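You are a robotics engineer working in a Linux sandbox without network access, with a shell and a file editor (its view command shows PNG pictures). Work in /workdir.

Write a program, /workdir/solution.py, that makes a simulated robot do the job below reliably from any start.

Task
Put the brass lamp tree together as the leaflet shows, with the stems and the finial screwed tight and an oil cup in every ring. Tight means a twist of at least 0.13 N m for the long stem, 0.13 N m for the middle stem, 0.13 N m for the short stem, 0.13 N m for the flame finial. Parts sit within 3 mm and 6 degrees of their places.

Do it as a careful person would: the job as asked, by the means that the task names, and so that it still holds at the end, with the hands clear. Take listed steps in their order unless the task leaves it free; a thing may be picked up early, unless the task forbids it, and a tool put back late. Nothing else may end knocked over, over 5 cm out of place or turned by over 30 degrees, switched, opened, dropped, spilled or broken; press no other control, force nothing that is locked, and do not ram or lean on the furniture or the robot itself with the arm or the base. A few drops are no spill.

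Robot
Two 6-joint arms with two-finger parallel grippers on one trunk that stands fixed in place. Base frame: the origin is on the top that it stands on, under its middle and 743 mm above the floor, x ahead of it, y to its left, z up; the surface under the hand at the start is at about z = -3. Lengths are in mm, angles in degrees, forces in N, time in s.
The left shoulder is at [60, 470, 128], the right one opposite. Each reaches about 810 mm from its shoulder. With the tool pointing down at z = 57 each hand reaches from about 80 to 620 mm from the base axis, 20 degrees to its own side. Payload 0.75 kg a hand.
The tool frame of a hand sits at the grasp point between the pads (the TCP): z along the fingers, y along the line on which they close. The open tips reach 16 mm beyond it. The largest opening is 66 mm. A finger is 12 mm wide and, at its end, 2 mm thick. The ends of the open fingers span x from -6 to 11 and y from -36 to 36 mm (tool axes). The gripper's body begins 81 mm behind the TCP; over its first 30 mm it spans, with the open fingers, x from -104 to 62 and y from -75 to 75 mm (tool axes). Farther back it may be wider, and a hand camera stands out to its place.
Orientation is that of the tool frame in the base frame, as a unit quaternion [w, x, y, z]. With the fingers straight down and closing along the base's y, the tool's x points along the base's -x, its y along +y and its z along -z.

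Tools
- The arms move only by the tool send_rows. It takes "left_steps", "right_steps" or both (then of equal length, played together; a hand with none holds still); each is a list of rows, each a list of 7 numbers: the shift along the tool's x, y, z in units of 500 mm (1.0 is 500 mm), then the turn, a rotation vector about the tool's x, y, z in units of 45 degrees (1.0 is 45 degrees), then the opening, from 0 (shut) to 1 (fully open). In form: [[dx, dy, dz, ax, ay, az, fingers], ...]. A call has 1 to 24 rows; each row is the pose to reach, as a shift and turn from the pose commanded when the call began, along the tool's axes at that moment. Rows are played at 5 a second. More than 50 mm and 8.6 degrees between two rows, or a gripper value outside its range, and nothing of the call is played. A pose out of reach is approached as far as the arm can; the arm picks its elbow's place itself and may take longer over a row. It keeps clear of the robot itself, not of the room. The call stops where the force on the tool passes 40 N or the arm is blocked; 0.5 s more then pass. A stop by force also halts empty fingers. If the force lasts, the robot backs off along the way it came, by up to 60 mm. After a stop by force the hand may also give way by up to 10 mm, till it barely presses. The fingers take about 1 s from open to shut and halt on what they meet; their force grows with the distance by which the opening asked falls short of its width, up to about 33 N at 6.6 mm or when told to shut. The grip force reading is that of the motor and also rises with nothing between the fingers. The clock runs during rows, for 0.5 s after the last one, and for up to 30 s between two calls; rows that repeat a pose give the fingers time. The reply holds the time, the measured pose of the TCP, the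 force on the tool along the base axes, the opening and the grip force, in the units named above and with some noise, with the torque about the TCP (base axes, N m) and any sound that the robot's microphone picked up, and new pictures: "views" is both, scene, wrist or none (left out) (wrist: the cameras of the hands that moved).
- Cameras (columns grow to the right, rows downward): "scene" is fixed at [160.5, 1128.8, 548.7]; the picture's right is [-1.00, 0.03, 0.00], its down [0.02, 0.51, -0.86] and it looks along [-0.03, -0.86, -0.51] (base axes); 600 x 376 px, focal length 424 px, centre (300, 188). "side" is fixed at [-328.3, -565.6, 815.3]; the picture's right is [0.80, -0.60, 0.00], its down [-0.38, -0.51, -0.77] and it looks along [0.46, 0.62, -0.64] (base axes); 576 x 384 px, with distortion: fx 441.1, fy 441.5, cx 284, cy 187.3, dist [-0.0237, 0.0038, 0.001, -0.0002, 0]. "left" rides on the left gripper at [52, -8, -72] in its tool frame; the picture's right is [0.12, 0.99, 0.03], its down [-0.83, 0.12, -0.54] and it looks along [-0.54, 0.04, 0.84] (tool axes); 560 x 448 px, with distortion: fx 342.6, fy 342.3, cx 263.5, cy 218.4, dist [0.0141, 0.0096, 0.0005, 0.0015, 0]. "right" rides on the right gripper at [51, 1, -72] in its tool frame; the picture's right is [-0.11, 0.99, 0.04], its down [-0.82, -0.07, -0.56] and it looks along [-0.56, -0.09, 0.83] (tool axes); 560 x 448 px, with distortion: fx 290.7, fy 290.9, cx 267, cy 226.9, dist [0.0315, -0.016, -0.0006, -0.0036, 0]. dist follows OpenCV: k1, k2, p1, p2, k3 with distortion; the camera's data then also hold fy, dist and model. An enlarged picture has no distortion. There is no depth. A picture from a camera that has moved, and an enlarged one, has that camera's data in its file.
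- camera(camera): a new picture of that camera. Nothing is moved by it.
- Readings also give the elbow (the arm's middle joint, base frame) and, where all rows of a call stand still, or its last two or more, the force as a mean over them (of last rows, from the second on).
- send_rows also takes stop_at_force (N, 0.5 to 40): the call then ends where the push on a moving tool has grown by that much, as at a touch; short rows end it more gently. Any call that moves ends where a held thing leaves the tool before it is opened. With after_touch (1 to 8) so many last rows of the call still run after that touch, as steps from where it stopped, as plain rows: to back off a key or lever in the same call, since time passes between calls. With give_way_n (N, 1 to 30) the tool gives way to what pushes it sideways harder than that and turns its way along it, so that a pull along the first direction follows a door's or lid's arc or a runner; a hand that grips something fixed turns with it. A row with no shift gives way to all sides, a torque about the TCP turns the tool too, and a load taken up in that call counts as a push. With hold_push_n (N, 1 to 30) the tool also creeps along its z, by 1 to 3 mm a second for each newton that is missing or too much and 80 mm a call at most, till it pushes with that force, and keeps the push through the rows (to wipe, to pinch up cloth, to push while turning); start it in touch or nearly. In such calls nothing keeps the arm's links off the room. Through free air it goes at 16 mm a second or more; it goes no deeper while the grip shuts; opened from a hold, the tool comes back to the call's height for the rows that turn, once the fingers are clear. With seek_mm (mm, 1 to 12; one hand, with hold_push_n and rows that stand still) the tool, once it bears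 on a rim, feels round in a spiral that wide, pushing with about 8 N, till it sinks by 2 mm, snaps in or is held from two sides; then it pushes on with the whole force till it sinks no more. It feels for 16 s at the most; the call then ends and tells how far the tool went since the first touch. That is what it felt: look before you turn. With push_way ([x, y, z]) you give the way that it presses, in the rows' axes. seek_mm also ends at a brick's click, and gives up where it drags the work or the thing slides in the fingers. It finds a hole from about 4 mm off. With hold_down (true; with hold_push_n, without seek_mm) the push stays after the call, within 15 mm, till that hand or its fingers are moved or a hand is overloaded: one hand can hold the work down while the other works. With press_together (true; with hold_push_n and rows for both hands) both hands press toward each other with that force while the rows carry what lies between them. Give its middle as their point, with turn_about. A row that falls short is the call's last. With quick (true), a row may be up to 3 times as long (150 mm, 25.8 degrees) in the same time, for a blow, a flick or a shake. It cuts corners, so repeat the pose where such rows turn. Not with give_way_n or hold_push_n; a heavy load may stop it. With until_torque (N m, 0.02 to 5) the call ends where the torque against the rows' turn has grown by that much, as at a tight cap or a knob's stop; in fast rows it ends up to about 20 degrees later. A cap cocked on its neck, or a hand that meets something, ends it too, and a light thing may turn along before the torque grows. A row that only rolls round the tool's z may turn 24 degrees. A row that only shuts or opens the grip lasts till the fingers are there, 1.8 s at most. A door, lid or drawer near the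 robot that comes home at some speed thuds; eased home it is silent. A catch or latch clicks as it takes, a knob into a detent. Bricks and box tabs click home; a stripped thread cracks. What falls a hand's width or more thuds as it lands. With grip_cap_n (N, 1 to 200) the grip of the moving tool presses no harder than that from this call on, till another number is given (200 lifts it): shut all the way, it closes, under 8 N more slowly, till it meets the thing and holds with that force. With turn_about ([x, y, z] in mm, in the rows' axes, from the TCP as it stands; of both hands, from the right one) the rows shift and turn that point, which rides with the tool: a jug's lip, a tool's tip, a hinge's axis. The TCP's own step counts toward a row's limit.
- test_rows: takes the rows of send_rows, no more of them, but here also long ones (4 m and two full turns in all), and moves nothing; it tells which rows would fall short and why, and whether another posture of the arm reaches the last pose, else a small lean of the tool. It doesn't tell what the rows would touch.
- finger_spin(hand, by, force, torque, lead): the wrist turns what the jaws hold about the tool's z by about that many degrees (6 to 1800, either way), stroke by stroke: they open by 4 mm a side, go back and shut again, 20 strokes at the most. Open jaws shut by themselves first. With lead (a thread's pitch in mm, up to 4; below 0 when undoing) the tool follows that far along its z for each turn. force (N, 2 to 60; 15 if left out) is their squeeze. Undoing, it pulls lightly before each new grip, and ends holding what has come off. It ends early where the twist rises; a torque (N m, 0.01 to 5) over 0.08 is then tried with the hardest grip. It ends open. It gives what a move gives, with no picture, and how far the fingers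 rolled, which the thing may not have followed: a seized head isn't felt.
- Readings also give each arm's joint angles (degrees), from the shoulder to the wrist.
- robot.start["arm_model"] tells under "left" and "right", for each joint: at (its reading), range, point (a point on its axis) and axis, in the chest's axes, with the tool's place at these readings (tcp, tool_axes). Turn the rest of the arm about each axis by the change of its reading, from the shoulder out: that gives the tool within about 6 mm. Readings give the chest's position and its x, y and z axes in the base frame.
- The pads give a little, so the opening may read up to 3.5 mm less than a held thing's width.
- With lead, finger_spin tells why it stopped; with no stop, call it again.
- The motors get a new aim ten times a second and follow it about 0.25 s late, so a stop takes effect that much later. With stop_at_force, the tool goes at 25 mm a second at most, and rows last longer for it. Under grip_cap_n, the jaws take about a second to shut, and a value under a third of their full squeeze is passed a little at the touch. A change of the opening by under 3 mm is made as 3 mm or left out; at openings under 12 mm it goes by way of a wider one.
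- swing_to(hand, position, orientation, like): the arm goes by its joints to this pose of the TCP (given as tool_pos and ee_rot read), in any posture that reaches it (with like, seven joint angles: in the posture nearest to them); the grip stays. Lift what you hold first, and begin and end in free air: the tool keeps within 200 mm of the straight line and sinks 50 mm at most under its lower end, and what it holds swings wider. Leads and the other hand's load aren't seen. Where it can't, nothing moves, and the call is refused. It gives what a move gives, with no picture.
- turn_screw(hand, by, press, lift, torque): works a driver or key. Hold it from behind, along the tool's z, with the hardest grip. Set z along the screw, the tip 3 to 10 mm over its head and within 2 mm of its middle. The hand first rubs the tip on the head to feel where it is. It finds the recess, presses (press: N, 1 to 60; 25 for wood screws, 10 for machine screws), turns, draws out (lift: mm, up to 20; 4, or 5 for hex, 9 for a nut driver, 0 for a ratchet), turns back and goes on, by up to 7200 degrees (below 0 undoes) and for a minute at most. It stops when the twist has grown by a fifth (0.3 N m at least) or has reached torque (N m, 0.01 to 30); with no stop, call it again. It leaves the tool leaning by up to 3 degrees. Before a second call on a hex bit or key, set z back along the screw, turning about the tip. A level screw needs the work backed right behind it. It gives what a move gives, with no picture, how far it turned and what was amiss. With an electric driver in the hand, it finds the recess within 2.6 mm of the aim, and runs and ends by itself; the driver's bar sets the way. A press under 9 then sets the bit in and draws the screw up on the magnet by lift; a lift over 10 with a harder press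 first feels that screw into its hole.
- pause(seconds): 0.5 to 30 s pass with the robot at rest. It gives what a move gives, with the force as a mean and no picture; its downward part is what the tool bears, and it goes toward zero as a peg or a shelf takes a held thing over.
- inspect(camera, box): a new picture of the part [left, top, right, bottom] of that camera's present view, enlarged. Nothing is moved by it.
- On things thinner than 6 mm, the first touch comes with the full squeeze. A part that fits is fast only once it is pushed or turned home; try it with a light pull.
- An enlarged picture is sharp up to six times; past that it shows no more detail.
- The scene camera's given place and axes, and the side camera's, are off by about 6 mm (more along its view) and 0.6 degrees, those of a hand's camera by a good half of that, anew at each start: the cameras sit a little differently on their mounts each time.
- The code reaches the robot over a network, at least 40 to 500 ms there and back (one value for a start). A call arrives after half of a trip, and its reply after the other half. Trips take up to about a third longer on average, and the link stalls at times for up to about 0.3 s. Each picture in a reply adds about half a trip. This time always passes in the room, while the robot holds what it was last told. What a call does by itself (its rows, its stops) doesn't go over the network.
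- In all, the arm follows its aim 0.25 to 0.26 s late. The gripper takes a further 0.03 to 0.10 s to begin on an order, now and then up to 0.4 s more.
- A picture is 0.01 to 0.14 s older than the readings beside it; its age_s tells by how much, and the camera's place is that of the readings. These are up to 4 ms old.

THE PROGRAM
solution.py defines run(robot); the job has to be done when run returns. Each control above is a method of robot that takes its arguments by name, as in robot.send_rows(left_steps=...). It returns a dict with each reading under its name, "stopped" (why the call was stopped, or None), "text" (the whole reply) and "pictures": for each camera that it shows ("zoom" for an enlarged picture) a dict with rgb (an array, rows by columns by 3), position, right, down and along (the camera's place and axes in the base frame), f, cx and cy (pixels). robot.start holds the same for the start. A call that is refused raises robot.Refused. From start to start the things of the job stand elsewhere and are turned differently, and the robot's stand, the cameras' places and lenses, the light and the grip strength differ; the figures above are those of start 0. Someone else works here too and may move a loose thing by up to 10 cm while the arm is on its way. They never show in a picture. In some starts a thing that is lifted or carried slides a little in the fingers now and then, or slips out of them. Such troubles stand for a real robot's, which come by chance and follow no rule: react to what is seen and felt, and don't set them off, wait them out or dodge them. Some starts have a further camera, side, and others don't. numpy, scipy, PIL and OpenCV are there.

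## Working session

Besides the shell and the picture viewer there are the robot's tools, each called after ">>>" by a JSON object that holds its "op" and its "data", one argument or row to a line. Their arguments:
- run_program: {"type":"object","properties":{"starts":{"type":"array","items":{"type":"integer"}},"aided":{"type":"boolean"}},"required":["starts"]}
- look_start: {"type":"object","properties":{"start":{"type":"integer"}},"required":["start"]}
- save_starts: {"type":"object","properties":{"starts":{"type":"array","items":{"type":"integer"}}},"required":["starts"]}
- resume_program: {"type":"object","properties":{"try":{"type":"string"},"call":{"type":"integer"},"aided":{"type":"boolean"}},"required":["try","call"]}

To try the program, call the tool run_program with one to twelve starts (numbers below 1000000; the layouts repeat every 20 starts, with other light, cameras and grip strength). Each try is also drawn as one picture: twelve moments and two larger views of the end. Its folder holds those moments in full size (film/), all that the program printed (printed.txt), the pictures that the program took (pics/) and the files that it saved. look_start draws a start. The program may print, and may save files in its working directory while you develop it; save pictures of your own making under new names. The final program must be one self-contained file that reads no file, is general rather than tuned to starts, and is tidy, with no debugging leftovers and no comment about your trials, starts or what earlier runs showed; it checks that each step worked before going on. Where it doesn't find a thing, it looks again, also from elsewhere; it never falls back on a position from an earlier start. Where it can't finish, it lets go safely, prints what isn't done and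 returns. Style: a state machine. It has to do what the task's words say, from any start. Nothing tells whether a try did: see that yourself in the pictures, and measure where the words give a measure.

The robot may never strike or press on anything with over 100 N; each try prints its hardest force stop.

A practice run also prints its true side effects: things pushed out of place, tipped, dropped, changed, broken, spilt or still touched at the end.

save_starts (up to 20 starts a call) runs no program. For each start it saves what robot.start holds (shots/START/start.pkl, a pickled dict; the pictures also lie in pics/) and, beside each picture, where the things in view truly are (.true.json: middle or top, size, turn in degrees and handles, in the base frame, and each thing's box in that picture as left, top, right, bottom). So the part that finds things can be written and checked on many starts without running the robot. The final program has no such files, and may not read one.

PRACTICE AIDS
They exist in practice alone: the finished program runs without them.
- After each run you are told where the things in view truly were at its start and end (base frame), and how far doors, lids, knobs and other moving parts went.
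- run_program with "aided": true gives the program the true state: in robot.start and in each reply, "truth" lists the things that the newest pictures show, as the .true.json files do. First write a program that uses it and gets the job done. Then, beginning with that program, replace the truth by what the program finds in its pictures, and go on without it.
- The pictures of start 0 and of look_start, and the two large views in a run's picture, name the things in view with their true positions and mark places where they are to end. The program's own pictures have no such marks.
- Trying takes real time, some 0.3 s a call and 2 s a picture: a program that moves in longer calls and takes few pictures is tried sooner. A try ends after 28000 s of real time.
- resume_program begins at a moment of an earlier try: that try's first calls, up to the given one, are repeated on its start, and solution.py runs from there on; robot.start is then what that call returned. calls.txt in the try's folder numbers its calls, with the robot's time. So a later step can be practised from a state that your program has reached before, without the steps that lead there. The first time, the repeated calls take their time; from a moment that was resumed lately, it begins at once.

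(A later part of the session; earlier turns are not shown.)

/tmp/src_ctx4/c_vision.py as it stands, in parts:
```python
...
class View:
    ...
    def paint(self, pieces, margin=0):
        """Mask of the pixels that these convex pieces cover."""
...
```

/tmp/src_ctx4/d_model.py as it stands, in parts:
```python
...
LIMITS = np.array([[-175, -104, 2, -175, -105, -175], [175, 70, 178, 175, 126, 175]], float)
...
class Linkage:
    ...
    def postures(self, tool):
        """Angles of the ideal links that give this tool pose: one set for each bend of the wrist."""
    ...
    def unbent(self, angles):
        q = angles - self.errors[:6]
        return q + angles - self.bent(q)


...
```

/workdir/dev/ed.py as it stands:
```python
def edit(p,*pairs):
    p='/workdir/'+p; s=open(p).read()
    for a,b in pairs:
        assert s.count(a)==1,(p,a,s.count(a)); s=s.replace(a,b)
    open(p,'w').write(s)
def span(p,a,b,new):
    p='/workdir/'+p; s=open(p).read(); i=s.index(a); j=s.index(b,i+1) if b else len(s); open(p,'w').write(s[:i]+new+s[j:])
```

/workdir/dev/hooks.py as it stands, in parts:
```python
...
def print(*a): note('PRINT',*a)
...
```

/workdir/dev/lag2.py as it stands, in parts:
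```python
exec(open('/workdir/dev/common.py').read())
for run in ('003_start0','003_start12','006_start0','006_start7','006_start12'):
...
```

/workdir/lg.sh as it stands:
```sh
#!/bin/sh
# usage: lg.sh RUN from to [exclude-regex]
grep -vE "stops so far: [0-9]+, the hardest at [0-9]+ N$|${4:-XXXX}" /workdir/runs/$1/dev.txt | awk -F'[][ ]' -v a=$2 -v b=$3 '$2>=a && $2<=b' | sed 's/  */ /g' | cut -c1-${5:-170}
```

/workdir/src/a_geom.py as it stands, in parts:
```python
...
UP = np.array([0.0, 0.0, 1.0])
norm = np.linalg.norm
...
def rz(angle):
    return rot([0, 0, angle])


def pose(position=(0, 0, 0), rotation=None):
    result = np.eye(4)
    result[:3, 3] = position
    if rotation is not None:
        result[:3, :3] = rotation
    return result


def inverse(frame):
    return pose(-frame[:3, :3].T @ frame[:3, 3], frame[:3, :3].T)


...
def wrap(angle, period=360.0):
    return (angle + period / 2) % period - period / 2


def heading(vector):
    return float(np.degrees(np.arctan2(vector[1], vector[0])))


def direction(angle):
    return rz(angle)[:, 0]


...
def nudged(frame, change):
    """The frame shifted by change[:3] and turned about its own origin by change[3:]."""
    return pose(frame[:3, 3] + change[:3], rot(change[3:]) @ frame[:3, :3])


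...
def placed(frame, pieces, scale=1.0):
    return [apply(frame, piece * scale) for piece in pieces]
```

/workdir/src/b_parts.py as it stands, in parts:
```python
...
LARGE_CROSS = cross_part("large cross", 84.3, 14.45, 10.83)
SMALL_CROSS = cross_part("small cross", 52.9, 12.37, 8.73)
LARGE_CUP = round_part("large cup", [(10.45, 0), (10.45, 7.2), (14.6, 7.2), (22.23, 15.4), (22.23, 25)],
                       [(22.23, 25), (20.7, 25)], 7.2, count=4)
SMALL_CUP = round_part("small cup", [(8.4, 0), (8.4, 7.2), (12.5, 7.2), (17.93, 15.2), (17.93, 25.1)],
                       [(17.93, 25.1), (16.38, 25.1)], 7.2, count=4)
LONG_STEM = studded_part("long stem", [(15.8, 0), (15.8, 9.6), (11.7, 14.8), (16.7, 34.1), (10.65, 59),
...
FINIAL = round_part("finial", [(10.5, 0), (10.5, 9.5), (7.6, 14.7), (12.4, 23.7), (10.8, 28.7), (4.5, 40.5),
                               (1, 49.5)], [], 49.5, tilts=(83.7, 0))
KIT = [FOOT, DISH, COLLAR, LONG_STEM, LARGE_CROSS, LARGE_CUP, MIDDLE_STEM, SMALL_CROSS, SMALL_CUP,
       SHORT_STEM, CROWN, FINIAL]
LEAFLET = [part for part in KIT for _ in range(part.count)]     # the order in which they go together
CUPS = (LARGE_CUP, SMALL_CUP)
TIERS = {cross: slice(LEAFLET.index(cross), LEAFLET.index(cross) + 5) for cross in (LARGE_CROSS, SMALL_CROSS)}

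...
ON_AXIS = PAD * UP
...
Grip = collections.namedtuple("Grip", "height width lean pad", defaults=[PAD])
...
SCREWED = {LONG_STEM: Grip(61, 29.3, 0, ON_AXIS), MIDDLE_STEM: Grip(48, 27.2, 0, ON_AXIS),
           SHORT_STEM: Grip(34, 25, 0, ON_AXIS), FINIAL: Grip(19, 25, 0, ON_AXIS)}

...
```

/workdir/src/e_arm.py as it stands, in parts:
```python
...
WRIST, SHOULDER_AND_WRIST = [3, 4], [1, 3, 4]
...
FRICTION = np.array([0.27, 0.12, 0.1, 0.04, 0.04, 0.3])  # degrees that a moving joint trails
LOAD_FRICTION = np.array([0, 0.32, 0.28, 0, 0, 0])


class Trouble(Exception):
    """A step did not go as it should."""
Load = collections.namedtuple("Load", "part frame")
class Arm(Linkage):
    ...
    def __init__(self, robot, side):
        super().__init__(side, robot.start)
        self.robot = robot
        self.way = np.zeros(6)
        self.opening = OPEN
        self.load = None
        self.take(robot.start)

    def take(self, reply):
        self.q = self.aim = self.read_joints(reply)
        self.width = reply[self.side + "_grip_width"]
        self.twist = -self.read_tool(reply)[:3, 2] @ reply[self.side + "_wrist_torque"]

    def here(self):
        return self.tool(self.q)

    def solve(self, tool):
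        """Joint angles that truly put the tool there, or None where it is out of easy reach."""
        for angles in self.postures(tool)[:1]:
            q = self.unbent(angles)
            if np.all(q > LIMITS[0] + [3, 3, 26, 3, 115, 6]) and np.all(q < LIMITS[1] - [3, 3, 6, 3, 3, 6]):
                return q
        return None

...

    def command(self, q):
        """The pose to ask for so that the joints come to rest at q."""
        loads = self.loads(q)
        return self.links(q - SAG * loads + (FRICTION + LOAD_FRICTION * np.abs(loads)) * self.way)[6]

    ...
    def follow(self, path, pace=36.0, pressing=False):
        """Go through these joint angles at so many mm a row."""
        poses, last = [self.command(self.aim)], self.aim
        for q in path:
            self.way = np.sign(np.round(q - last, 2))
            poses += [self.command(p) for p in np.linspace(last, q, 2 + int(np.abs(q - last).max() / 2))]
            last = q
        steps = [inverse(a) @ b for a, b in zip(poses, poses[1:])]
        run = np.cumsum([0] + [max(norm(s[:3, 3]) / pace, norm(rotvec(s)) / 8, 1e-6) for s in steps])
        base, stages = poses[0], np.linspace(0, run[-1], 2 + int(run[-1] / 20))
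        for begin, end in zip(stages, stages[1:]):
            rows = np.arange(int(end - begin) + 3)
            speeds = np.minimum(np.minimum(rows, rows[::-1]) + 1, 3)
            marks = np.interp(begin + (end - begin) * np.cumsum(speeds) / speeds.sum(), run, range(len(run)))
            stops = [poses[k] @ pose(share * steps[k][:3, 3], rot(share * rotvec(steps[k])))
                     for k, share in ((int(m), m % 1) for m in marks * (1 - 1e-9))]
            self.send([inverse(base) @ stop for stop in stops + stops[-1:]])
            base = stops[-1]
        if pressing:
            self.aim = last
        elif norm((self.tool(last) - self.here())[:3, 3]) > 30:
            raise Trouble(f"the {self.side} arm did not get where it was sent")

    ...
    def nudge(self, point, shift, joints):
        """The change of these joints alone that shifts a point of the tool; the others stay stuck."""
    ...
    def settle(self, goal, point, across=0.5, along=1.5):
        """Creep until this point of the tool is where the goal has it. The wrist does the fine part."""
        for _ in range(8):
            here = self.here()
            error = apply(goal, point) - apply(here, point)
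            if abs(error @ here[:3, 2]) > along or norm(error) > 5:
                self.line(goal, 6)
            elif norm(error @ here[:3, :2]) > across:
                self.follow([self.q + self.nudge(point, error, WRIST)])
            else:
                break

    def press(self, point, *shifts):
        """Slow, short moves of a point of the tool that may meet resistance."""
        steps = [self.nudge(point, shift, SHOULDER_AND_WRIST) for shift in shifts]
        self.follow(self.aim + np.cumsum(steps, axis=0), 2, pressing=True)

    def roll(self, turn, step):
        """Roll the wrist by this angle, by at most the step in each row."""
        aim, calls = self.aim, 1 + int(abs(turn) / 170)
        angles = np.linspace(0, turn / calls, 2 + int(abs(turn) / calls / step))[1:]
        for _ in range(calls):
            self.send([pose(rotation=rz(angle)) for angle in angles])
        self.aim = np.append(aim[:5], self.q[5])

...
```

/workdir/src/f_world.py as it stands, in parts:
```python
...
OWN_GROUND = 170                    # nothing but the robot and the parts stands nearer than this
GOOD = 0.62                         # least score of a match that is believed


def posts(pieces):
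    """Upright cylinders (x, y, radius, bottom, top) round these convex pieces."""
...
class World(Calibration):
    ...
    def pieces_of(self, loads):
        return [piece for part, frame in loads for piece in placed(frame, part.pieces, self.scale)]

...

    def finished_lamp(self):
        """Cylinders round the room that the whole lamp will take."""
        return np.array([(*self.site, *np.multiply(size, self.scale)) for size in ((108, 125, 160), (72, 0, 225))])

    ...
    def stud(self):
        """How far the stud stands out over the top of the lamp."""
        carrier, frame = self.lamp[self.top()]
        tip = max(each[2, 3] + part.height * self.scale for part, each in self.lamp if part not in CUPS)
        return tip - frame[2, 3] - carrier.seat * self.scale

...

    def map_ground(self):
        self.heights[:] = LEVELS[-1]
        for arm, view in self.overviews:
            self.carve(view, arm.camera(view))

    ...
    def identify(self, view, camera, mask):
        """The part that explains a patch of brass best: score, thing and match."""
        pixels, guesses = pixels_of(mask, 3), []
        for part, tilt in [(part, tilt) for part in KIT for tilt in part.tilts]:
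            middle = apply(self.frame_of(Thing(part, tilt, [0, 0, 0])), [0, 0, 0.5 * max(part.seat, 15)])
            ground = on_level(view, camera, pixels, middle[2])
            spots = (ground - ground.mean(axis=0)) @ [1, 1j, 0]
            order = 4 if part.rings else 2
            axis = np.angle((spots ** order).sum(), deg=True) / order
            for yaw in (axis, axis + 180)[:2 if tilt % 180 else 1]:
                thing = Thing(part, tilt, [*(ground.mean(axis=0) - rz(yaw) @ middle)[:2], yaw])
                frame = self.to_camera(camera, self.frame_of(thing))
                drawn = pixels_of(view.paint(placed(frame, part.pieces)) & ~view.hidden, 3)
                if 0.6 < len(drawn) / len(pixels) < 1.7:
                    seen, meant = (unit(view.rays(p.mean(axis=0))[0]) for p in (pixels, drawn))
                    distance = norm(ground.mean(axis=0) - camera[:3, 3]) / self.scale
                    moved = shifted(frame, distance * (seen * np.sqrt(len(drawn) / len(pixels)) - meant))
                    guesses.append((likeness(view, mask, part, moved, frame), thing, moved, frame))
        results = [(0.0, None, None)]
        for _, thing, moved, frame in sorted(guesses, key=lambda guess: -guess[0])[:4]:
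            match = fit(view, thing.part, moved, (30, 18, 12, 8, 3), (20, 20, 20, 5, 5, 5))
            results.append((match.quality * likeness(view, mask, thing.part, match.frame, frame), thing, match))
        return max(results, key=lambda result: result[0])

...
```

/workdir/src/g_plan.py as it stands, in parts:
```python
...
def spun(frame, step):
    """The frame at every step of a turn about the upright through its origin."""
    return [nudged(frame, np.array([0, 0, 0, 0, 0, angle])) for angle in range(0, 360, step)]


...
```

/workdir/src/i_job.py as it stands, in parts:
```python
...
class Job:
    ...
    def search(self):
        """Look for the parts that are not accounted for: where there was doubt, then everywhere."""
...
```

```bash
cd /workdir && ./lg.sh 028_start102 525 535 | cut -c1-220; sed -n '550,555p' runs/028_start102/calls.txt | cut -c1-300; ls runs/028_start102 | grep -v "^[mi]0\|^ck" | head -20; grep SITE runs/028_start102/dev.txt | cut -c1-100
```

```text
[525 t889] TWIST long stem back 1 idle 0.13 27 walk [-0.3 0. -0. ] w 28.50 lfoo:-81 lste:118
[527 t891] TWIST long stem fwd 1 idle 0.13 38 walk [-0.1 0. 0. ] w 28.10 lfoo:-81 lste:115
[527 t891] CYCLE 7 back 4 fwd 4
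[529 t896] move r 4 [196.7 -69. 178.9] err [ 1. -0.8 -0.4] dq [-0.19 -0.19 0.34 0.07 -0.3 0.66] F [1.1, 0.0, -5.2] w 44.50
[530 t898] STATE check
[531 t898] match right long stem 0.87 at [200.5 -63.7 59.3] off [-3.1 -5.2 -1.7 0.1 -0. 0. ]
[531 t898] CHECKPOINT ON 4 long stem
[533 t908] move r 1 [ 230. -517. 290.] err [-0.8 -0. -0.5] dq [-0.02 0. 0.1 -0.05 0.16 -0.07] F [5.0, 0.4, 4.8] w 66.10
[533 t908] PICK left short stem 96.80 [148.1 53.9 250.7] cost 142.69 leans 35 35 to [180. 120. 11.] 
[535 t919] move l 2 [130.3 2.9 60.3] err [-5.2 0.2 -1.8] dq [-0.6 -0.25 0.83 -0.14 -0.54 -0.13] F [-0.9, 9.7, 0.8] w 65.70
550 948.8 s send_rows
551 950.8 s send_rows
552 953.5 s send_rows
553 955.2 s send_rows
554 957.9 s send_rows
555 960.4 s send_rows
calls.txt
dev.txt
film
film.png
i1054.jpg
i1055.jpg
i1056.jpg
i1059.jpg
i1063.jpg
i1079.jpg
i1089.jpg
i1090.jpg
i1091.jpg
i1102.jpg
i1103.jpg
i1104.jpg
i1109.jpg
i1110.jpg
i1113.jpg
i1114.jpg
[106 t178] SITE [194.  -53.9] table -4.06 scale 97.99 [-0.4 -0.1 -0.6 -0.9 -1.9 -1.3] [-2.1 -0.4 -0.
```

```bash
cd /workdir && grep -n "TEXT\|PRINT\|SLID" runs/028_start101/dev.txt | cut -c1-220 | head -20; grep -h "left the tool\|thud" runs/0*/dev.txt | cut -c1-150 | head -40; grep -l "left the tool\|thud" runs/0*/dev.txt
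```

```text
153:[163 t265] SLID collar [ 0.7  0.   1.6  0.1  6.  -0. ]
313:[497 t770] SLID finial [ 1.3 -0.5  1.2 -0.3  4.7 -0.2]
391:[566 t905] SLID large cup [ 0.3  0.1  3.2 -0.2  4.   0. ]
592:[937 t1459] SLID small cross [-0.2  0.   4.8 -0.1  1.8 -0.4]
594:[938 t1459] PRINT Trouble: the right arm cannot reach that far
668:[1009 t1593] TEXT send_rows heard: thud | stopped in row 6 (left hand): the held thing left the tool; the commanded pose is now the measured one
669:[1009 t1593] PRINT Trouble: the left arm was stopped: stopped in row 6 (left hand): the held thing left the tool; the commanded pose is now the measured one
736:[1128 t1838] PRINT Trouble: not found: small cup
811:[1259 t2092] PRINT Trouble: not found: small cup
854:[1341 t2282] TEXT send_rows left hand out of reach, approached as far as the arm can: row 13 (row 13: the arm would meet the robot's body; short by 8.0 mm and 4.0 degrees)
855:[1341 t2282] PRINT Trouble: the left arm did not get where it was sent
858:[1342 t2288] PRINT Not done: small cup small cup small cup small cup short stem crown dish finial
[320 t548] TEXT send_rows stopped in row 1 (left hand): the held thing left the tool; the commanded pose is now the measured one
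[304 t500] TEXT send_rows stopped in row 9 (left hand): the held thing left the tool; the commanded pose is now the measured one
[755 t1023] TEXT send_rows heard: thud
[1014 t1403] TEXT send_rows heard: thud
[1200 t1727] TEXT send_rows heard: thud
[1009 t1593] TEXT send_rows heard: thud | stopped in row 6 (left hand): the held thing left the tool; the commanded pose is now the measured one
[1009 t1593] PRINT Trouble: the left arm was stopped: stopped in row 6 (left hand): the held thing left the tool; the commanded pose is now the measur
[635 t1195] TEXT send_rows heard: thud
runs/015_start5/dev.txt
runs/021_start1/dev.txt
runs/023_start12/dev.txt
runs/023_start3/dev.txt
runs/028_start100/dev.txt
runs/028_start101/dev.txt
runs/028_start106/dev.txt
```

```bash
cd /workdir && ./lg.sh 028_start101 995 1022 | cut -c1-200; for r in 015_start5:320 021_start1:304; do echo == $r; ./lg.sh ${r%:*} $((${r#*:}-6)) ${r#*:} | cut -c1-180; done; ls runs | sed 's/_start/ /' | awk '{a[$1]=a[$1]" "$2} END{for(k in a) print k":"a[k]}' | sort | tail -14
```

```text
[996 t1571] move l 4 [230.3 80.2 251.5] err [ 0.3 -0.2 3.9] dq [-0.02 -0.45 -0.06 0.12 -0.33 0.35] F [-0.9, 0.9, -6.0] w 43.90
[997 t1572] STATE check
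[998 t1572] match left small cross 0.83 at [233.6 72.4 182.7] off [ 0. -1. 0.4 0.2 -0.1 -0.6]
[998 t1572] CHECKPOINT ON 11 small cross
[999 t1572] TRUTH lfoo:-98 lste:-23 lcro:-68 mste:-160 scro:-24
[999 t1572] PICK left small cup 0 [ 60.4 120.1 0.4] cost 5.35 leans 0 0 to [253.9 118.8 185.8] FINAL
[1000 t1577] move l 2 [ 60.1 116.7 73.4] err [ 0.8 -1.9 1. ] dq [ 0.15 0.19 -0.48 -0.05 0.21 0.03] F [0.8, -2.5, 4.3] w 66.00
[1001 t1577] match left small cup 0.95 at [ 60.4 120.1 -6.7] off [-0.1 -0.1 -0.1 0.1 0.3 -0. ]
[1002 t1580] move l 3 [ 60.1 116.6 39.4] err [-2.2 0.9 -0. ] dq [-0.47 -0.05 0.08 0.25 0.13 -0.96] F [-0.5, -2.1, 3.8] w 50.00
[1003 t1582] move l 1 [ 59.9 116.6 39.4] err [-0.8 -0.4 -0.2] dq [ 0.06 -0.01 0.05 -0.42 -0.21 0.6 ] F [-1.4, -4.2, -1.4] w 50.00
[1004 t1584] move l 2 [ 60.1 116.6 23.4] err [ 2. 0.8 -0.4] dq [0.22 0. 0.09 0.24 0.06 0.18] F [-1.7, -0.7, 2.4] w 50.00
[1005 t1586] move l 1 [ 60.2 116.6 23. ] err [-0. 0.9 -0. ] dq [ 0.01 0.03 -0.04 -0.02 0.33 -0.07] F [-0.4, 0.1, -0.8] w 50.00
[1007 t1590] move l 4 [ 60. 116.8 67.9] err [-1.1 1.1 -1.1] dq [-0.15 -0.18 0.49 -0.05 -0.48 0.31] F [0.6, 0.0, -6.7] w 33.70
[1008 t1590] match left small cup 0.95 at [ 59.2 121.1 37.1] off [-0.2 -0.1 0.3 -0. 0.3 -0. ]
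[1008 t1590] in hand [ 3.1 -0.2 10.1] axis [ 0.1 -0. -57.3] w 33.70
[1009 t1593] TEXT send_rows heard: thud | stopped in row 6 (left hand): the held thing left the tool; the commanded pose is now the measured one
[1009 t1593] PRINT Trouble: the left arm was stopped: stopped in row 6 (left hand): the held thing left the tool; the commanded pose is now the measured one
[1009 t1593] STATE recover
[1012 t1599] move l 4 [108.2 157.9 240.7] err [ 0.3 2.9 -1. ] dq [-0.1 -0.39 0.6 0.36 0. -0.29] F [-0.5, 4.6, -5.7] w 16.00
[1013 t1601] STATE search
[1014 t1603] move l 1 [109.1 178.5 246.5] err [-1.8 -0.8 -1.4] dq [-0.21 0.06 0.2 -0.25 -0.3 0.09] F [-2.0, 8.2, -6.9] w 66.00
[1017 t1603] identify collar 0 [ 48.5 147.7 -21.7] 0.66 0.71
[1018 t1609] move l 1 [-141.8 176.8 251.8] err [-0.7 -0.3 0.3] dq [-0.08 0.11 -0.19 0.03 0.06 -0.08] F [5.2, 7.3, -5.4] w 66.00
[1020 t1609] identify small cup 0 [ 45.8 147.5 -3.5] 0.48 0.53
[1022 t1620] move l 2 [ 53. 129.2 251.9] err [ 1.5 1.3 -0.3] dq [ 0.15 -0.13 0.2 0.15 0.13 0.04] F [-1.0, 8.2, -5.4] w 66.00
== 015_start5:320
[320 t548] TEXT send_rows stopped in row 1 (left hand): the held thing left the tool; the commanded pose is now the measured one
[320 t548] -146:0.21 -126:0.17 -106:0.40 -86:0.34 -67:0.68 -46:0.54 -27:0.57 -7:0.65 14:0.61 34:0.49 54:0.35 74:0.40 94:0.33 114:0.22 115:-0.07
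[320 t548] turned [20.4 0.3 5. -0.8 -1.8 0. ] F [-2.0, 3.3, -2.7] T [-0.19, -0.03, -0.07] 0.00
== 021_start1:304
[299 t489] match left long stem 0.90 at [235.4 69. 52.9] off [ 0.4 -1.4 2.5 0.3 0. -0. ]
[300 t491] move l 1 [235.8 67.4 124.8] err [-0. -0.3 2.6] dq [ 0.02 -0.41 0.12 -0.09 -0.23 -1.09] F [4.1, -10.5, 0.6] w 43.70
[301 t492] move l 1 [235.8 67.4 124.8] err [-0.4 -0.1 -1.2] dq [-0.12 0.25 -0.15 0.16 0.2 -0.32] F [-4.2, 12.2, -2.2] w 43.70
[304 t500] TEXT send_rows stopped in row 9 (left hand): the held thing left the tool; the commanded pose is now the measured one
[304 t500] roll False q [ 76.8 116.4] T [-0.1, 0.0, -0.13] 0.00
015: 5
016: 5
017: 5
018: 5
019: 5
020: 5
021: 0 1 3 5
022: 3
023: 0 1 12 14 3
024: 14
025: 14
026: 14
027: 14
028: 100 101 102 104 106 107 108 109
```

```bash
cd /workdir && for r in runs/02[1-8]_*; do python3 - $r <<'E'
import sys,re
r=sys.argv[1]; out=[]; n=0; picks=0
for l in open(r+'/dev.txt'):
    if 'PICK' in l: n=0; picks+=1; t0=int(re.search(r' t(\d+)',l).group(1))
    if 'in hand' in l: n+=1
    if 'SLID' in l: out.append('%s#%d+%ds'%(l.split('SLID ')[1].split(' [')[0].replace(' ','_'),n,int(re.search(r' t(\d+)',l).group(1))-t0))
    if 'not where' in l: out.append('MOVED:%s@pick%d'%(l.split('the ')[1].split(' is')[0],picks))
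    if 'SITE' in l: site=l.split('SITE')[1][:15]
if picks>2: print(r[5:],site if 'site' in dir() else '',picks,' '.join(out)[:230])
E
done; ls runs/028_start101 | grep -v "^[mi][0-9]\|^ck"
```

```text
021_start1  [237.6  57.3]  15 long_stem#3+33s finial#1+17s MOVED:lamp@pick9 MOVED:lamp@pick10 MOVED:lamp@pick11 MOVED:lamp@pick12 MOVED:lamp@pick13 MOVED:lamp@pick14 MOVED:lamp@pick15
021_start3  [300.6 -85.9]  26 
021_start5  [269.  107.7]  19 MOVED:long stem@pick3 large_cup#2+33s MOVED:small cup@pick19
023_start0  [241.1 142.6]  6 MOVED:collar@pick2
023_start1  [236.1  57.5]  5 
023_start12  [288.8 126. ]  17 
023_start14  [280.5 135.7]  25 
023_start3  [300.4 -85.1]  23 
028_start100  [240.8 142.3]  16 MOVED:small cross@pick13 small_cup#2+28s
028_start101  [236.3  57.6]  18 collar#3+34s finial#1+25s large_cup#2+18s small_cross#2+23s
028_start102  [194.  -53.9]  16 MOVED:small cross@pick7
028_start104  [228.5  41.1]  25 drip_dish#1+19s short_stem#2+24s
028_start106  [ 295.5 -121.4 17 MOVED:foot@pick2 large_cup#1+19s large_cup#2+31s
028_start107  [269.9 126.8]  26 
028_start108  [228.4  59.1]  19 small_cross#2+26s
028_start109  [ 306.8 -175.5 26 small_cross#2+23s finial#3+36s
calls.txt
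dev.txt
film
film.png
map.png
matches.pkl
pics
printed.txt
solution.py
```

```bash
cd /workdir && python3 - <<'E'
import re,glob,collections
D=collections.defaultdict(list)
for r in sorted(glob.glob('runs/02[38]_*')):
    for l in open(r+'/dev.txt'):
        m=re.search(r'PRESS (.*) rise (\S+) \[(.*?)\] -> \[(.*?)\] F \[(.*)\]',l)
        if m:
            e=[float(x) for x in m.group(4).split()]; F=eval(m.group(5))
            D[m.group(1)].append('%.1f/%d'%(e[2]-(0 if 'cup' in m.group(1) else float(m.group(2))-4),F[2]))
for k,v in D.items(): print(k,' '.join(v))
E
grep -h "END real" runs/028*/dev.txt
```

```text
drip dish -4.2/0 -5.9/0 -0.6/5 -4.0/1 -6.2/0 -5.9/1 -6.6/-3 -6.9/1 -7.8/0 -5.2/1 -1.7/5 -4.7/1 -3.5/3 -4.2/2 -6.1/0
collar -6.3/0 -3.7/3 -4.4/3 -5.9/3 -4.4/4 -7.8/-2 -1.5/0 -2.7/2 -4.5/3 -7.4/0 -6.4/2 -1.0/1 -7.2/1 -1.8/5 -8.4/0
long stem -3.4/2 -0.5/5 -1.2/0 0.1/5 4.7/10 0.7/4 0.7/6 0.3/5 4.7/9 -3.2/0 -2.3/3 -3.1/0 -6.1/1 -4.4/-1 -3.3/0 -4.7/0 0.9/5 -4.5/2 -5.1/0 -3.5/3 -4.8/2
large cross 4.7/11 3.0/16 -5.0/-3 -4.8/0 -5.2/-4 -6.3/-3 0.9/6 -4.8/-2 -6.1/-4 -5.1/0 -5.7/-3 -4.7/1 -9.2/-4 -8.0/-3
large cup -3.0/0 -0.6/4 -1.1/2 -0.9/1 -3.7/0 -0.3/2 -0.3/0 -2.1/1 -2.7/2 -1.4/0 -1.5/2 -2.3/0 -1.8/1 -0.2/3 -0.2/3 -2.3/0 -1.9/1 0.3/0 -2.1/0 0.4/2 -0.9/2 0.2/2 -2.0/2 -2.0/0 -0.3/2 -1.2/2 -2.5/0 0.7/1 -3.3/0 -2.9/-4 -0.4/0 -1.5/2 -2.9/0 -2.2/0 -2.3/0 -0.7/2 0.0/2 -0.5/1 -2.1/2 0.3/0 -0.2/1 1.0/2 -2.6/2 -0.6/2 -1.4/2 -2.1/0
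middle stem -4.6/-2 -6.4/0 -3.6/0 -6.6/1 -4.6/-1 -2.7/0 -6.2/-3 -6.9/-1 -2.6/-1 -6.5/-3
small cross -4.8/-1 -5.4/-1 -6.8/2 -5.4/-2 -1.9/0 -1.0/3 -5.8/2 -4.6/0 -8.5/-3 -6.3/-2
small cup -2.2/-2 3.2/0 -0.9/-1 1.2/5 3.2/4 -2.5/0 -2.1/-1 -1.7/0 -3.0/0 9.0/6 1.0/0 6.4/4 -0.3/-1 4.9/0 -1.2/-2 -1.7/1 2.2/6 2.3/3 -0.8/2 0.3/1 0.1/1 -0.0/2 -1.0/1 -1.4/0 -1.8/-1 -0.9/0
short stem -7.8/-5 -2.6/2 -6.0/-3 -5.1/0 -5.8/-3
crown dish -7.7/-5 -7.5/0 -8.8/-4 -4.8/3 -5.2/0
finial -2.7/0 -0.2/1 -0.5/6 1.0/5 0.4/1 -0.3/5 -2.1/6 -0.1/6 -0.1/4 -1.2/0 -1.2/2 -1.1/0 -1.2/4 -1.6/3 -1.1/1 -1.4/0 -1.2/7
[1344 t1998] END real 2483.24 cpu 64.21
[1342 t2288] END real 2779.81 cpu 54.91
[1475 t2917] END real 3561.52 cpu 68.66
[1533 t2297] END real 3537.45 cpu 41.28
[755 t1438] END real 1656.55 cpu 36.77
[1879 t2372] END real 4284.94 cpu 67.93
[1061 t1384] END real 1887.94 cpu 41.49
[1508 t2002] END real 3015.32 cpu 48.16
```

```bash
cd /workdir && sed -n 14,171p src/c_vision.py; cat dev/ed.py
```

```text
class View:
    """One picture and its lens. Points are in the camera's frame."""

    def __init__(self, picture, balance=1.0):
        self.focal = np.array([picture["f"], picture.get("fy", picture["f"])])
        self.centre = np.array([picture["cx"], picture["cy"]]) - 0.5
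        self.distortion = np.array(picture.get("dist", np.zeros(5)), float)
        axes = np.column_stack([picture["right"], picture["down"], picture["along"]])
        self.given = pose(picture["position"], Rotation.from_matrix(axes).as_matrix())
        self.image = cv2.GaussianBlur(np.float32(picture["rgb"] * balance), (0, 0), 0.9)
        red, green, blue = cv2.split(self.image)
        self.brass = (red - blue > BRASS * (red + blue + 12)) | ((red > 200) & (red > 0.93 * green))
        self.bare = cv2.blur((green - red) / (green + red + 12), (3, 3)) > TABLE
        self.size = np.array(red.shape[::-1])
        self.hidden = np.zeros(red.shape, bool)

    def project(self, points):
        x, y = (points[:, :2] / np.maximum(points[:, 2:], 5.0)).T
        k1, k2, p1, p2, k3 = self.distortion
        r = np.minimum(x * x + y * y, 2.0)
        gain = 1 + r * (k1 + r * (k2 + r * k3))
        return self.centre + self.focal * np.column_stack([
            x * gain + 2 * p1 * x * y + p2 * (r + 2 * x * x),
            y * gain + 2 * p2 * x * y + p1 * (r + 2 * y * y)])

    def rays(self, pixels):
        flat = (np.asarray(pixels, float).reshape(-1, 1, 2) - self.centre) / self.focal
        flat = cv2.undistortPoints(flat, np.eye(3), self.distortion).reshape(-1, 2)
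        return np.column_stack([flat, np.ones(len(flat))])

    def shows(self, pixels, border=3):
        inside = ((pixels > border) & (pixels < self.size - 1 - border)).all(axis=1)
        columns, rows = np.clip(np.rint(pixels), 0, self.size - 1).astype(int).T
        return inside & ~self.hidden[rows, columns]

    def paint(self, pieces, margin=0):
        """Mask of the pixels that these convex pieces cover."""
        mask = np.zeros(self.hidden.shape, np.uint8)
        for piece in pieces:
            if piece[:, 2].max() > 10:
                hull = cv2.convexHull(np.rint(self.project(piece) * 8).astype(np.int32))
                cv2.fillConvexPoly(mask, hull, 1, shift=3)
        return grown(mask, margin)

    def blobs(self, least):
        """Masks of the patches of brass, holes filled, the largest first."""
        brass = cv2.morphologyEx(np.uint8(self.brass & ~self.hidden), cv2.MORPH_CLOSE, np.ones((3, 3), np.uint8))
        borders = cv2.findContours(brass, cv2.RETR_EXTERNAL, cv2.CHAIN_APPROX_SIMPLE)[0]
        borders = sorted((b for b in borders if cv2.contourArea(b) > least), key=cv2.contourArea)
        return [cv2.drawContours(np.zeros_like(brass), [b], 0, 1, -1) > 0 for b in reversed(borders)]

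    def edges(self, pixels, normals, outline, reach):
        """All edges that cross the normals: whose normal, how far along it, and how clear."""
        steps = np.arange(-reach - 3, reach + 3.1, 0.5)
        grid = (pixels[:, None] + steps[:, None] * normals[:, None]).astype(np.float32)
        along = (normals[:, None, ::-1] * [1.5, -1.5]).astype(np.float32)
        one, two = (cv2.remap(self.image, grid + side, None, cv2.INTER_LINEAR,
                              borderMode=cv2.BORDER_REPLICATE) for side in (along, -along))
        colours = (one + two) / 2
        level = colours.mean(axis=2)[:, 5:-5] + 25
        slope = norm(colours[:, 6:-4] - colours[:, 4:-6], axis=2)
        skew = norm(one - two, axis=2)[:, 6:-6] / 3
        before, here, after = slope[:, :-2], slope[:, 1:-1], slope[:, 2:]
        contrast = here / level[:, 1:-1]
        peaks = np.nonzero((here >= before) & (here > after) & (contrast > 0.03) & (here > 2 * skew))
        redness = (colours[..., 0] - colours[..., 2]) / (colours[..., 0] + colours[..., 2] + 12)
        leaves_brass = np.clip(np.minimum(redness[:, :-12], 1.5 * BRASS) - redness[:, 12:], 0, 0.25)
        strengths = (contrast / (contrast + 0.08) + 3 * outline[:, None] * leaves_brass)[peaks]
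        fine = 0.25 * (before - after)[peaks] / (before - 2 * here + after)[peaks]
        return peaks[0], steps[6:-6][peaks[1]] + fine, strengths


def contour(view, part, frame, count=300):
    """What shows of a part's outline and rims: points, pixels, normals and rim numbers (0: outline)."""
    shapes = part.pieces + [rim for rim in part.rims if rim[0, 2] < inverse(frame)[2, 3]]
    points = apply(frame, np.vstack(shapes))
    pixels = view.project(points)
    first = np.cumsum([0] + [len(shape) for shape in shapes])
    hulls = [a + cv2.convexHull(pixels[a:b].astype(np.float32), returnPoints=False)[:, 0]
             for a, b in zip(first, first[1:])]
    start, end = np.concatenate(hulls), np.concatenate([np.roll(hull, -1) for hull in hulls])
    bounds = np.cumsum([0] + [len(hull) for hull in hulls])
    sides = bounds[:len(part.pieces) + 1]
    way = pixels[end] - pixels[start]
    length = norm(way, axis=1) + 1e-9
    normals = way[:, ::-1] * [1, -1] / length[:, None]
    run = np.concatenate([[0], np.cumsum(length)])
    spacing = max(3.0, run[-1] / (2 * count))
    marks = np.arange(0.01, run[-1], spacing)
    side = np.searchsorted(run, marks) - 1
    share = ((marks - run[side]) / length[side])[:, None]
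    samples = points[start[side]] * (1 - share) + points[end[side]] * share
    spots = view.project(samples)
    walls = slice(0, sides[-1])
    beyond = (spots + 0.4 * normals[side]) @ normals[walls].T - (normals * pixels[start]).sum(1)[walls]
    covered = np.maximum.reduceat(beyond, sides[:-1], axis=1) < 0.1
    rim = np.searchsorted(bounds[len(part.pieces):], side, side="right")
    tops = np.array([piece[:, 2].max() for piece in part.pieces])
    lower = ((samples - frame[:3, 3]) @ frame[:3, 2])[:, None] < tops - 0.5
    keep = ~(covered & ((rim == 0)[:, None] | lower)).any(axis=1) & view.shows(spots)
    return samples[keep], spots[keep], normals[side][keep], rim[keep]


def slide(view, part, frame, distance):
    """The frame moved across the line of sight to where the contour meets the most edges."""
    _, pixels, normals, _ = contour(view, part, frame, count=200)
    reach = distance * view.focal[0] / frame[2, 3]
    step = max(1.0, reach / 22)
    small = cv2.resize(view.image, None, fx=1 / step, fy=1 / step, interpolation=cv2.INTER_AREA)
    small = np.log(cv2.GaussianBlur(small, (0, 0), 0.6) + 25)
    slope = cv2.Sobel(small, -1, 1, 0) + 1j * cv2.Sobel(small, -1, 0, 1)
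    grain = (slope ** 2).sum(axis=2)
    span = int(reach / step) + 1
    grain = np.pad(grain / (np.abs(grain) + 0.25), span + 1)
    columns, rows = np.rint((pixels + 0.5) / step + 0.5).astype(int).T
    score = np.zeros((2 * span + 1,) * 2)
    for row, column, turn in zip(rows, columns, (normals @ [1, -1j]) ** 2):
        score += (grain[row:row + 2 * span + 1, column:column + 2 * span + 1] * turn).real
    shifts = np.stack(np.meshgrid(*[np.arange(-span, span + 1)] * 2), axis=2).reshape(-1, 2)
    best = np.argmax(score.ravel() * (1 - 0.15 * (shifts ** 2).sum(axis=1) / span ** 2))
    return shifted(frame, [*(shifts[best] * step * frame[2, 3] / view.focal), 0])


Match = collections.namedtuple("Match", "frame information quality")


def fit(view, part, frame, reaches=(14, 8, 3), spread=(5, 5, 5, 3, 3, 3)):
    """Refine a part's frame on the picture's edges; quality is the share of its contour found."""
    prior = np.diag(1 / np.square(spread, dtype=float))
    dice = np.random.default_rng(0)
    moved = np.zeros(6)
    for reach in reaches:
        points, pixels, normals, rim = contour(view, part, frame)
        rows, offsets, strengths = view.edges(pixels, normals, rim == 0, reach) if len(points) else ((),) * 3
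        if len(rows) < 20:
            return Match(frame, prior, 0.0)
        push = np.column_stack([normals, -(normals * points[:, :2]).sum(axis=1) / points[:, 2]])
        push *= view.focal[0] / points[:, 2:]
        slopes = np.hstack([push, np.radians(np.cross(points - frame[:3, 3], push))])[rows]
        shares = np.bincount(rim)[rim] ** -0.5
        shares /= shares.sum()
        votes, width = 100 * strengths * shares[rows], 0.9 + reach / 12
        picks = dice.choice(len(rows), (800, 6), p=votes / votes.sum())
        drawn = slopes[picks].transpose(0, 2, 1)
        changes = np.linalg.solve(drawn @ slopes[picks] + prior,
                                  drawn @ offsets[picks][..., None] - (prior @ moved)[:, None])[..., 0]
        changes[0] = 0
        scores = np.exp(-((changes @ slopes.T - offsets) / width).clip(-4, 4) ** 2 / 2) @ votes
        change = changes[np.argmax(scores - (changes + moved) ** 2 @ prior.diagonal() / 2)]
        for _ in range(5):
            weights = votes * np.exp(-((offsets - slopes @ change) / width) ** 2 / 2) / width ** 2
            information = slopes.T @ (slopes * weights[:, None])
            change = np.linalg.solve(information + prior, slopes.T @ (weights * offsets) - prior @ moved)
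        frame, moved = nudged(frame, change), moved + change
    found = np.unique(rows[np.abs(offsets - slopes @ change) < 1.3])
    return Match(frame, information, float(shares[found].sum()))


def edit(p,*pairs):
    p='/workdir/'+p; s=open(p).read()
    for a,b in pairs:
        assert s.count(a)==1,(p,a,s.count(a)); s=s.replace(a,b)
    open(p,'w').write(s)
def span(p,a,b,new):
    p='/workdir/'+p; s=open(p).read(); i=s.index(a); j=s.index(b,i+1) if b else len(s); open(p,'w').write(s[:i]+new+s[j:])
```

```bash
cd /workdir && cp -r src src_c5 && grep -h -B2 "CAUGHT" runs/028*/dev.txt | grep -v "^--" | awk 'NR%3==1{match($0,/err \[[^]]*\]/); e=substr($0,RSTART+5,RLENGTH-6); n=split(e,a," "); printf "%.1f ",9+a[3]} NR%3==0{printf "%s, ",substr($NF,1,1)}'; echo; ./lg.sh 028_start101 1336 1342 | cut -c1-160
```

```text
0.0 T, 0.2 T, 0.0 T, 0.6 T, 0.3 T, -0.3 T, 0.1 T, 0.1 T, 0.1 T, 0.3 T, 0.4 T, -0.4 T, 0.1 T, 0.0 T, 0.0 T, 0.8 T, 0.5 T, 0.2 T, 0.1 T, 
[1337 t2277] move l 1 [ 70.5 148.4 246.5] err [-0.1 -0.5 2.1] dq [-0.03 -0.09 -0.32 0.02 0.09 -0.13] F [0.7, -7.8, 2.4] w 66.00
[1340 t2277] identify long stem 0 [ 48.3 150. 37.6] 0.74 0.76
[1341 t2282] TEXT send_rows left hand out of reach, approached as far as the arm can: row 13 (row 13: the arm would meet the robot's body; short by 8.0 mm and 4
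[1341 t2282] PRINT Trouble: the left arm did not get where it was sent
[1341 t2282] STATE finish
[1342 t2288] move l 2 [230. 517. 290.] err [-2.1 0.2 -3.1] dq [ 0.39 -0.44 0.88 -0.13 -0.32 0.22] F [5.2, -1.0, 6.0] w 66.00
[1342 t2288] PRINT Not done: small cup small cup small cup small cup short stem crown dish finial
[1342 t2288] END real 2779.81 cpu 54.91
```

```bash
cd /workdir && cat > /tmp/p1.py <<'E'
import sys; sys.path.insert(0,'/workdir/dev')
from ed import *
edit('src/b_parts.py',
("[(22.23, 25), (20.7, 25)], 7.2, count=4)","[(22.23, 25), (20.7, 25)], 7.2, count=4, tilts=(0, 52.6, 180))"),
("[(17.93, 25.1), (16.38, 25.1)], 7.2, count=4)","[(17.93, 25.1), (16.38, 25.1)], 7.2, count=4, tilts=(0, 57.9, 180))"),
("TIERS = {cross: slice(LEAFLET.index(cross), LEAFLET.index(cross) + 5) for cross in (LARGE_CROSS, SMALL_CROSS)}",
 "TIERS = {LARGE_CROSS: LARGE_CUP, SMALL_CROSS: SMALL_CUP}"),
("FINIAL: Grip(19, 25, 0, ON_AXIS)}","FINIAL: Grip(9.5, 22, 0, ON_AXIS)}"))
edit('src/e_arm.py',
("LOAD_FRICTION = np.array([0, 0.32, 0.28, 0, 0, 0])\n","LOAD_FRICTION = np.array([0, 0.32, 0.28, 0, 0, 0])\nEASY = LIMITS + [[3, 3, 26, 3, 115, 6], [-3, -3, -6, -3, -3, -6]]    # the joint ranges that are used\n"),
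("        self.load = None\n        self.take(robot.start)\n","        self.load = None\n        self.take(robot.start)\n        self.goal = self.q\n        self.shunned = []   # postures that have led to trouble\n"),
("        poses, last = [self.command(self.aim)], self.aim\n","        poses, last, self.goal = [self.command(self.aim)], self.aim, path[-1]\n"))
span('src/e_arm.py',"    def solve(self, tool):","    def command(self, q):",'''    def solve(self, tool, slack=0.0):
        """Joint angles that truly put the tool there, or None where it is out of easy reach."""
        for angles in self.postures(tool)[:1]:
            q = self.unbent(angles)
            if np.all(q > EASY[0] - slack) and np.all(q < EASY[1] + slack):
                return q
        return None

    def reach(self, tool):
        """The same, but at the edge of its reach the arm may lean the tool a little."""
        for lean, side in itertools.product((0, 1, 2, 4, 7, 11, 16), range(0, 360, 45)):
            q = self.solve(nudged(tool, np.append(np.zeros(3), lean * direction(side))), slack=2.5)
            if q is not None:
                return q
        raise Trouble(f"the {self.side} arm cannot reach that far")

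''')
edit('src/e_arm.py',
("        for _ in range(8):\n            here = self.here()","        for attempt in range(7):\n            here = self.here()"),
("            if abs(error @ here[:3, 2]) > along or norm(error) > 5:","            if attempt < 3 and (abs(error @ here[:3, 2]) > along or norm(error) > 5):"))
span('src/e_arm.py',"    def press(self","    def roll(",'''    def press(self, point, depth):
        """Lower a point of the tool slowly, against whatever it meets."""
        self.follow([self.aim + self.nudge(point, -depth * UP, SHOULDER_AND_WRIST)], 2, pressing=True)

''')

span('src/f_world.py',"    def finished_lamp(self):","    def map_ground(self):",'''    def future_lamp(self, until=FINIAL):
        """Cylinders round the room that the lamp will take when it is this part's turn."""
        cylinders, height = [np.zeros((0, 5))], self.table
        for part in (part for part in KIT[:KIT.index(until)] if part not in CUPS):
            cylinders.append([(*self.site, (part.radius + 9) * self.scale, height - 3, height + 30)] if part.rings
                             else posts(self.pieces_of([(part, pose([*self.site, height]))])))
            height += part.seat * self.scale
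        return np.vstack(cylinders)

    def to_go(self):
        """The parts that are not on the lamp yet, in the leaflet's order."""
        return [part for part in KIT for _ in range(part.count - len(self.on_lamp(part)))]

    def on_lamp(self, *parts):
        return [load for load in self.lamp if load.part in parts]

    def take_off(self, load):
        self.lamp = [other for other in self.lamp if other is not load]

    def top(self):
        """The last part on the lamp's axis."""
        return [load for load in self.lamp if load.part not in CUPS][-1]

    def carrier(self, part):
        """What this part is to sit on."""
        return self.on_lamp(KIT[KIT.index(part) - 1])[0] if part in CUPS else self.top()

    def depth(self, part):
        """How far over its seat this part meets its ring or its stud."""
        if part in CUPS:
            return part.seat * self.scale
        tip = max(frame[2, 3] + each.height * self.scale for each, frame in self.lamp if each not in CUPS)
        return tip - self.top().frame[2, 3] - self.top().part.seat * self.scale

    def shift_lamp(self, shift):
        self.site = self.site + shift[:2]
        for load in self.lamp:
            load.frame[:3, 3] += shift

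    def tier(self, cross, angle=0.0):
        """A cross and its cups as they would be, turned about the lamp's axis."""
        turn = pose([*self.site, 0], rz(angle)) @ pose([*-self.site, 0])
        return [Load(part, turn @ frame) for part, frame in self.on_lamp(cross, TIERS[cross])]

    def turn_tier(self, cross, angle):
        for load, goal in zip(self.on_lamp(cross, TIERS[cross]), self.tier(cross, angle)):
            load.frame[:] = goal.frame

    def stagger_error(self):
        """The turn of the small cross that would bring its arms midway between those of the large one."""
        large, small = (heading(load.frame[:3, 0]) for load in self.on_lamp(*TIERS))
        return wrap(large + 45 - small, 90)

    def rough_heading(self, view, camera, cross):
        """The turn of a tier that explains the most of the brass in the view."""
        def drawn(loads):
            return view.paint(placed(inverse(camera), self.pieces_of(loads)))

        votes = (view.brass * 1 - view.bare) * ~(view.hidden | drawn(self.on_lamp(*KIT[:KIT.index(cross)])))
        return max(range(-45, 45, 3), key=lambda angle: votes[drawn(self.tier(cross, angle))].sum())

    def seats(self, part):
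        """The frames in which this part may go on the lamp."""
        carrier, frame = self.carrier(part)
        face = frame[:3, 3] + carrier.seat * self.scale * UP
        if part is SMALL_CROSS:
            large = self.on_lamp(LARGE_CROSS)[0].frame
            return spun(pose(face, rz(heading(large[:3, 0]) + 45 + DRAG)), 90)
        if part not in CUPS:
            return spun(pose(face), 20)
        filled = [load.frame[:3, 3] - face for load in self.on_lamp(part)]
        rings = [frame[:3, :3] @ ring * self.scale for ring in carrier.rings]
        rings = [ring for ring in rings if all(norm(ring - cup) > 30 for cup in filled)]
        if len(filled) == 1:    # the loose cross stays level with its cups opposite each other
            rings = [min(rings, key=lambda ring: ring @ filled[0])]
        return [each for ring in rings for each in spun(pose(face + ring - part.seat * self.scale * UP), 20)]

    def missing(self):
        """The parts whose place is not known. Of too many alike, the worst matches were something else."""
        wanted, kept = self.to_go(), []
        for thing in sorted(self.things, key=lambda thing: -thing.score):
            if thing.score > 0 and thing.part in wanted:
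                wanted.remove(thing.part)
                kept.append(thing)
        self.things = kept
        return wanted

''')
edit('src/f_world.py',
("GOOD = 0.62                         # least score of a match that is believed\n","GOOD = 0.62                         # least score of a match that is believed\nDRAG = 1.0                          # degrees by which tightening takes the small cross along\n"),
("for part, tilt in [(part, tilt) for part in KIT for tilt in part.tilts]:","for part, tilt in [(part, tilt) for part in dict.fromkeys(self.to_go()) for tilt in part.tilts]:"),
("for yaw in (axis, axis + 180)[:2 if tilt % 180 else 1]:","for yaw in axis + np.arange(0, 360, 360 if tilt % 180 == 0 else 45 if part in CUPS else 180):"),
("key=lambda guess: -guess[0])[:4]:","key=lambda guess: -guess[0])[:7]:"))
E
python3 /tmp/p1.py && grep -n "guesses" src/f_world.py
```

```text
202:        pixels, guesses = pixels_of(mask, 3), []
217:                    guesses.append((likeness(view, mask, part, moved, frame), thing, moved, frame))
219:        for _, thing, moved, frame in sorted(guesses, key=lambda guess: -guess[0])[:7]:
```

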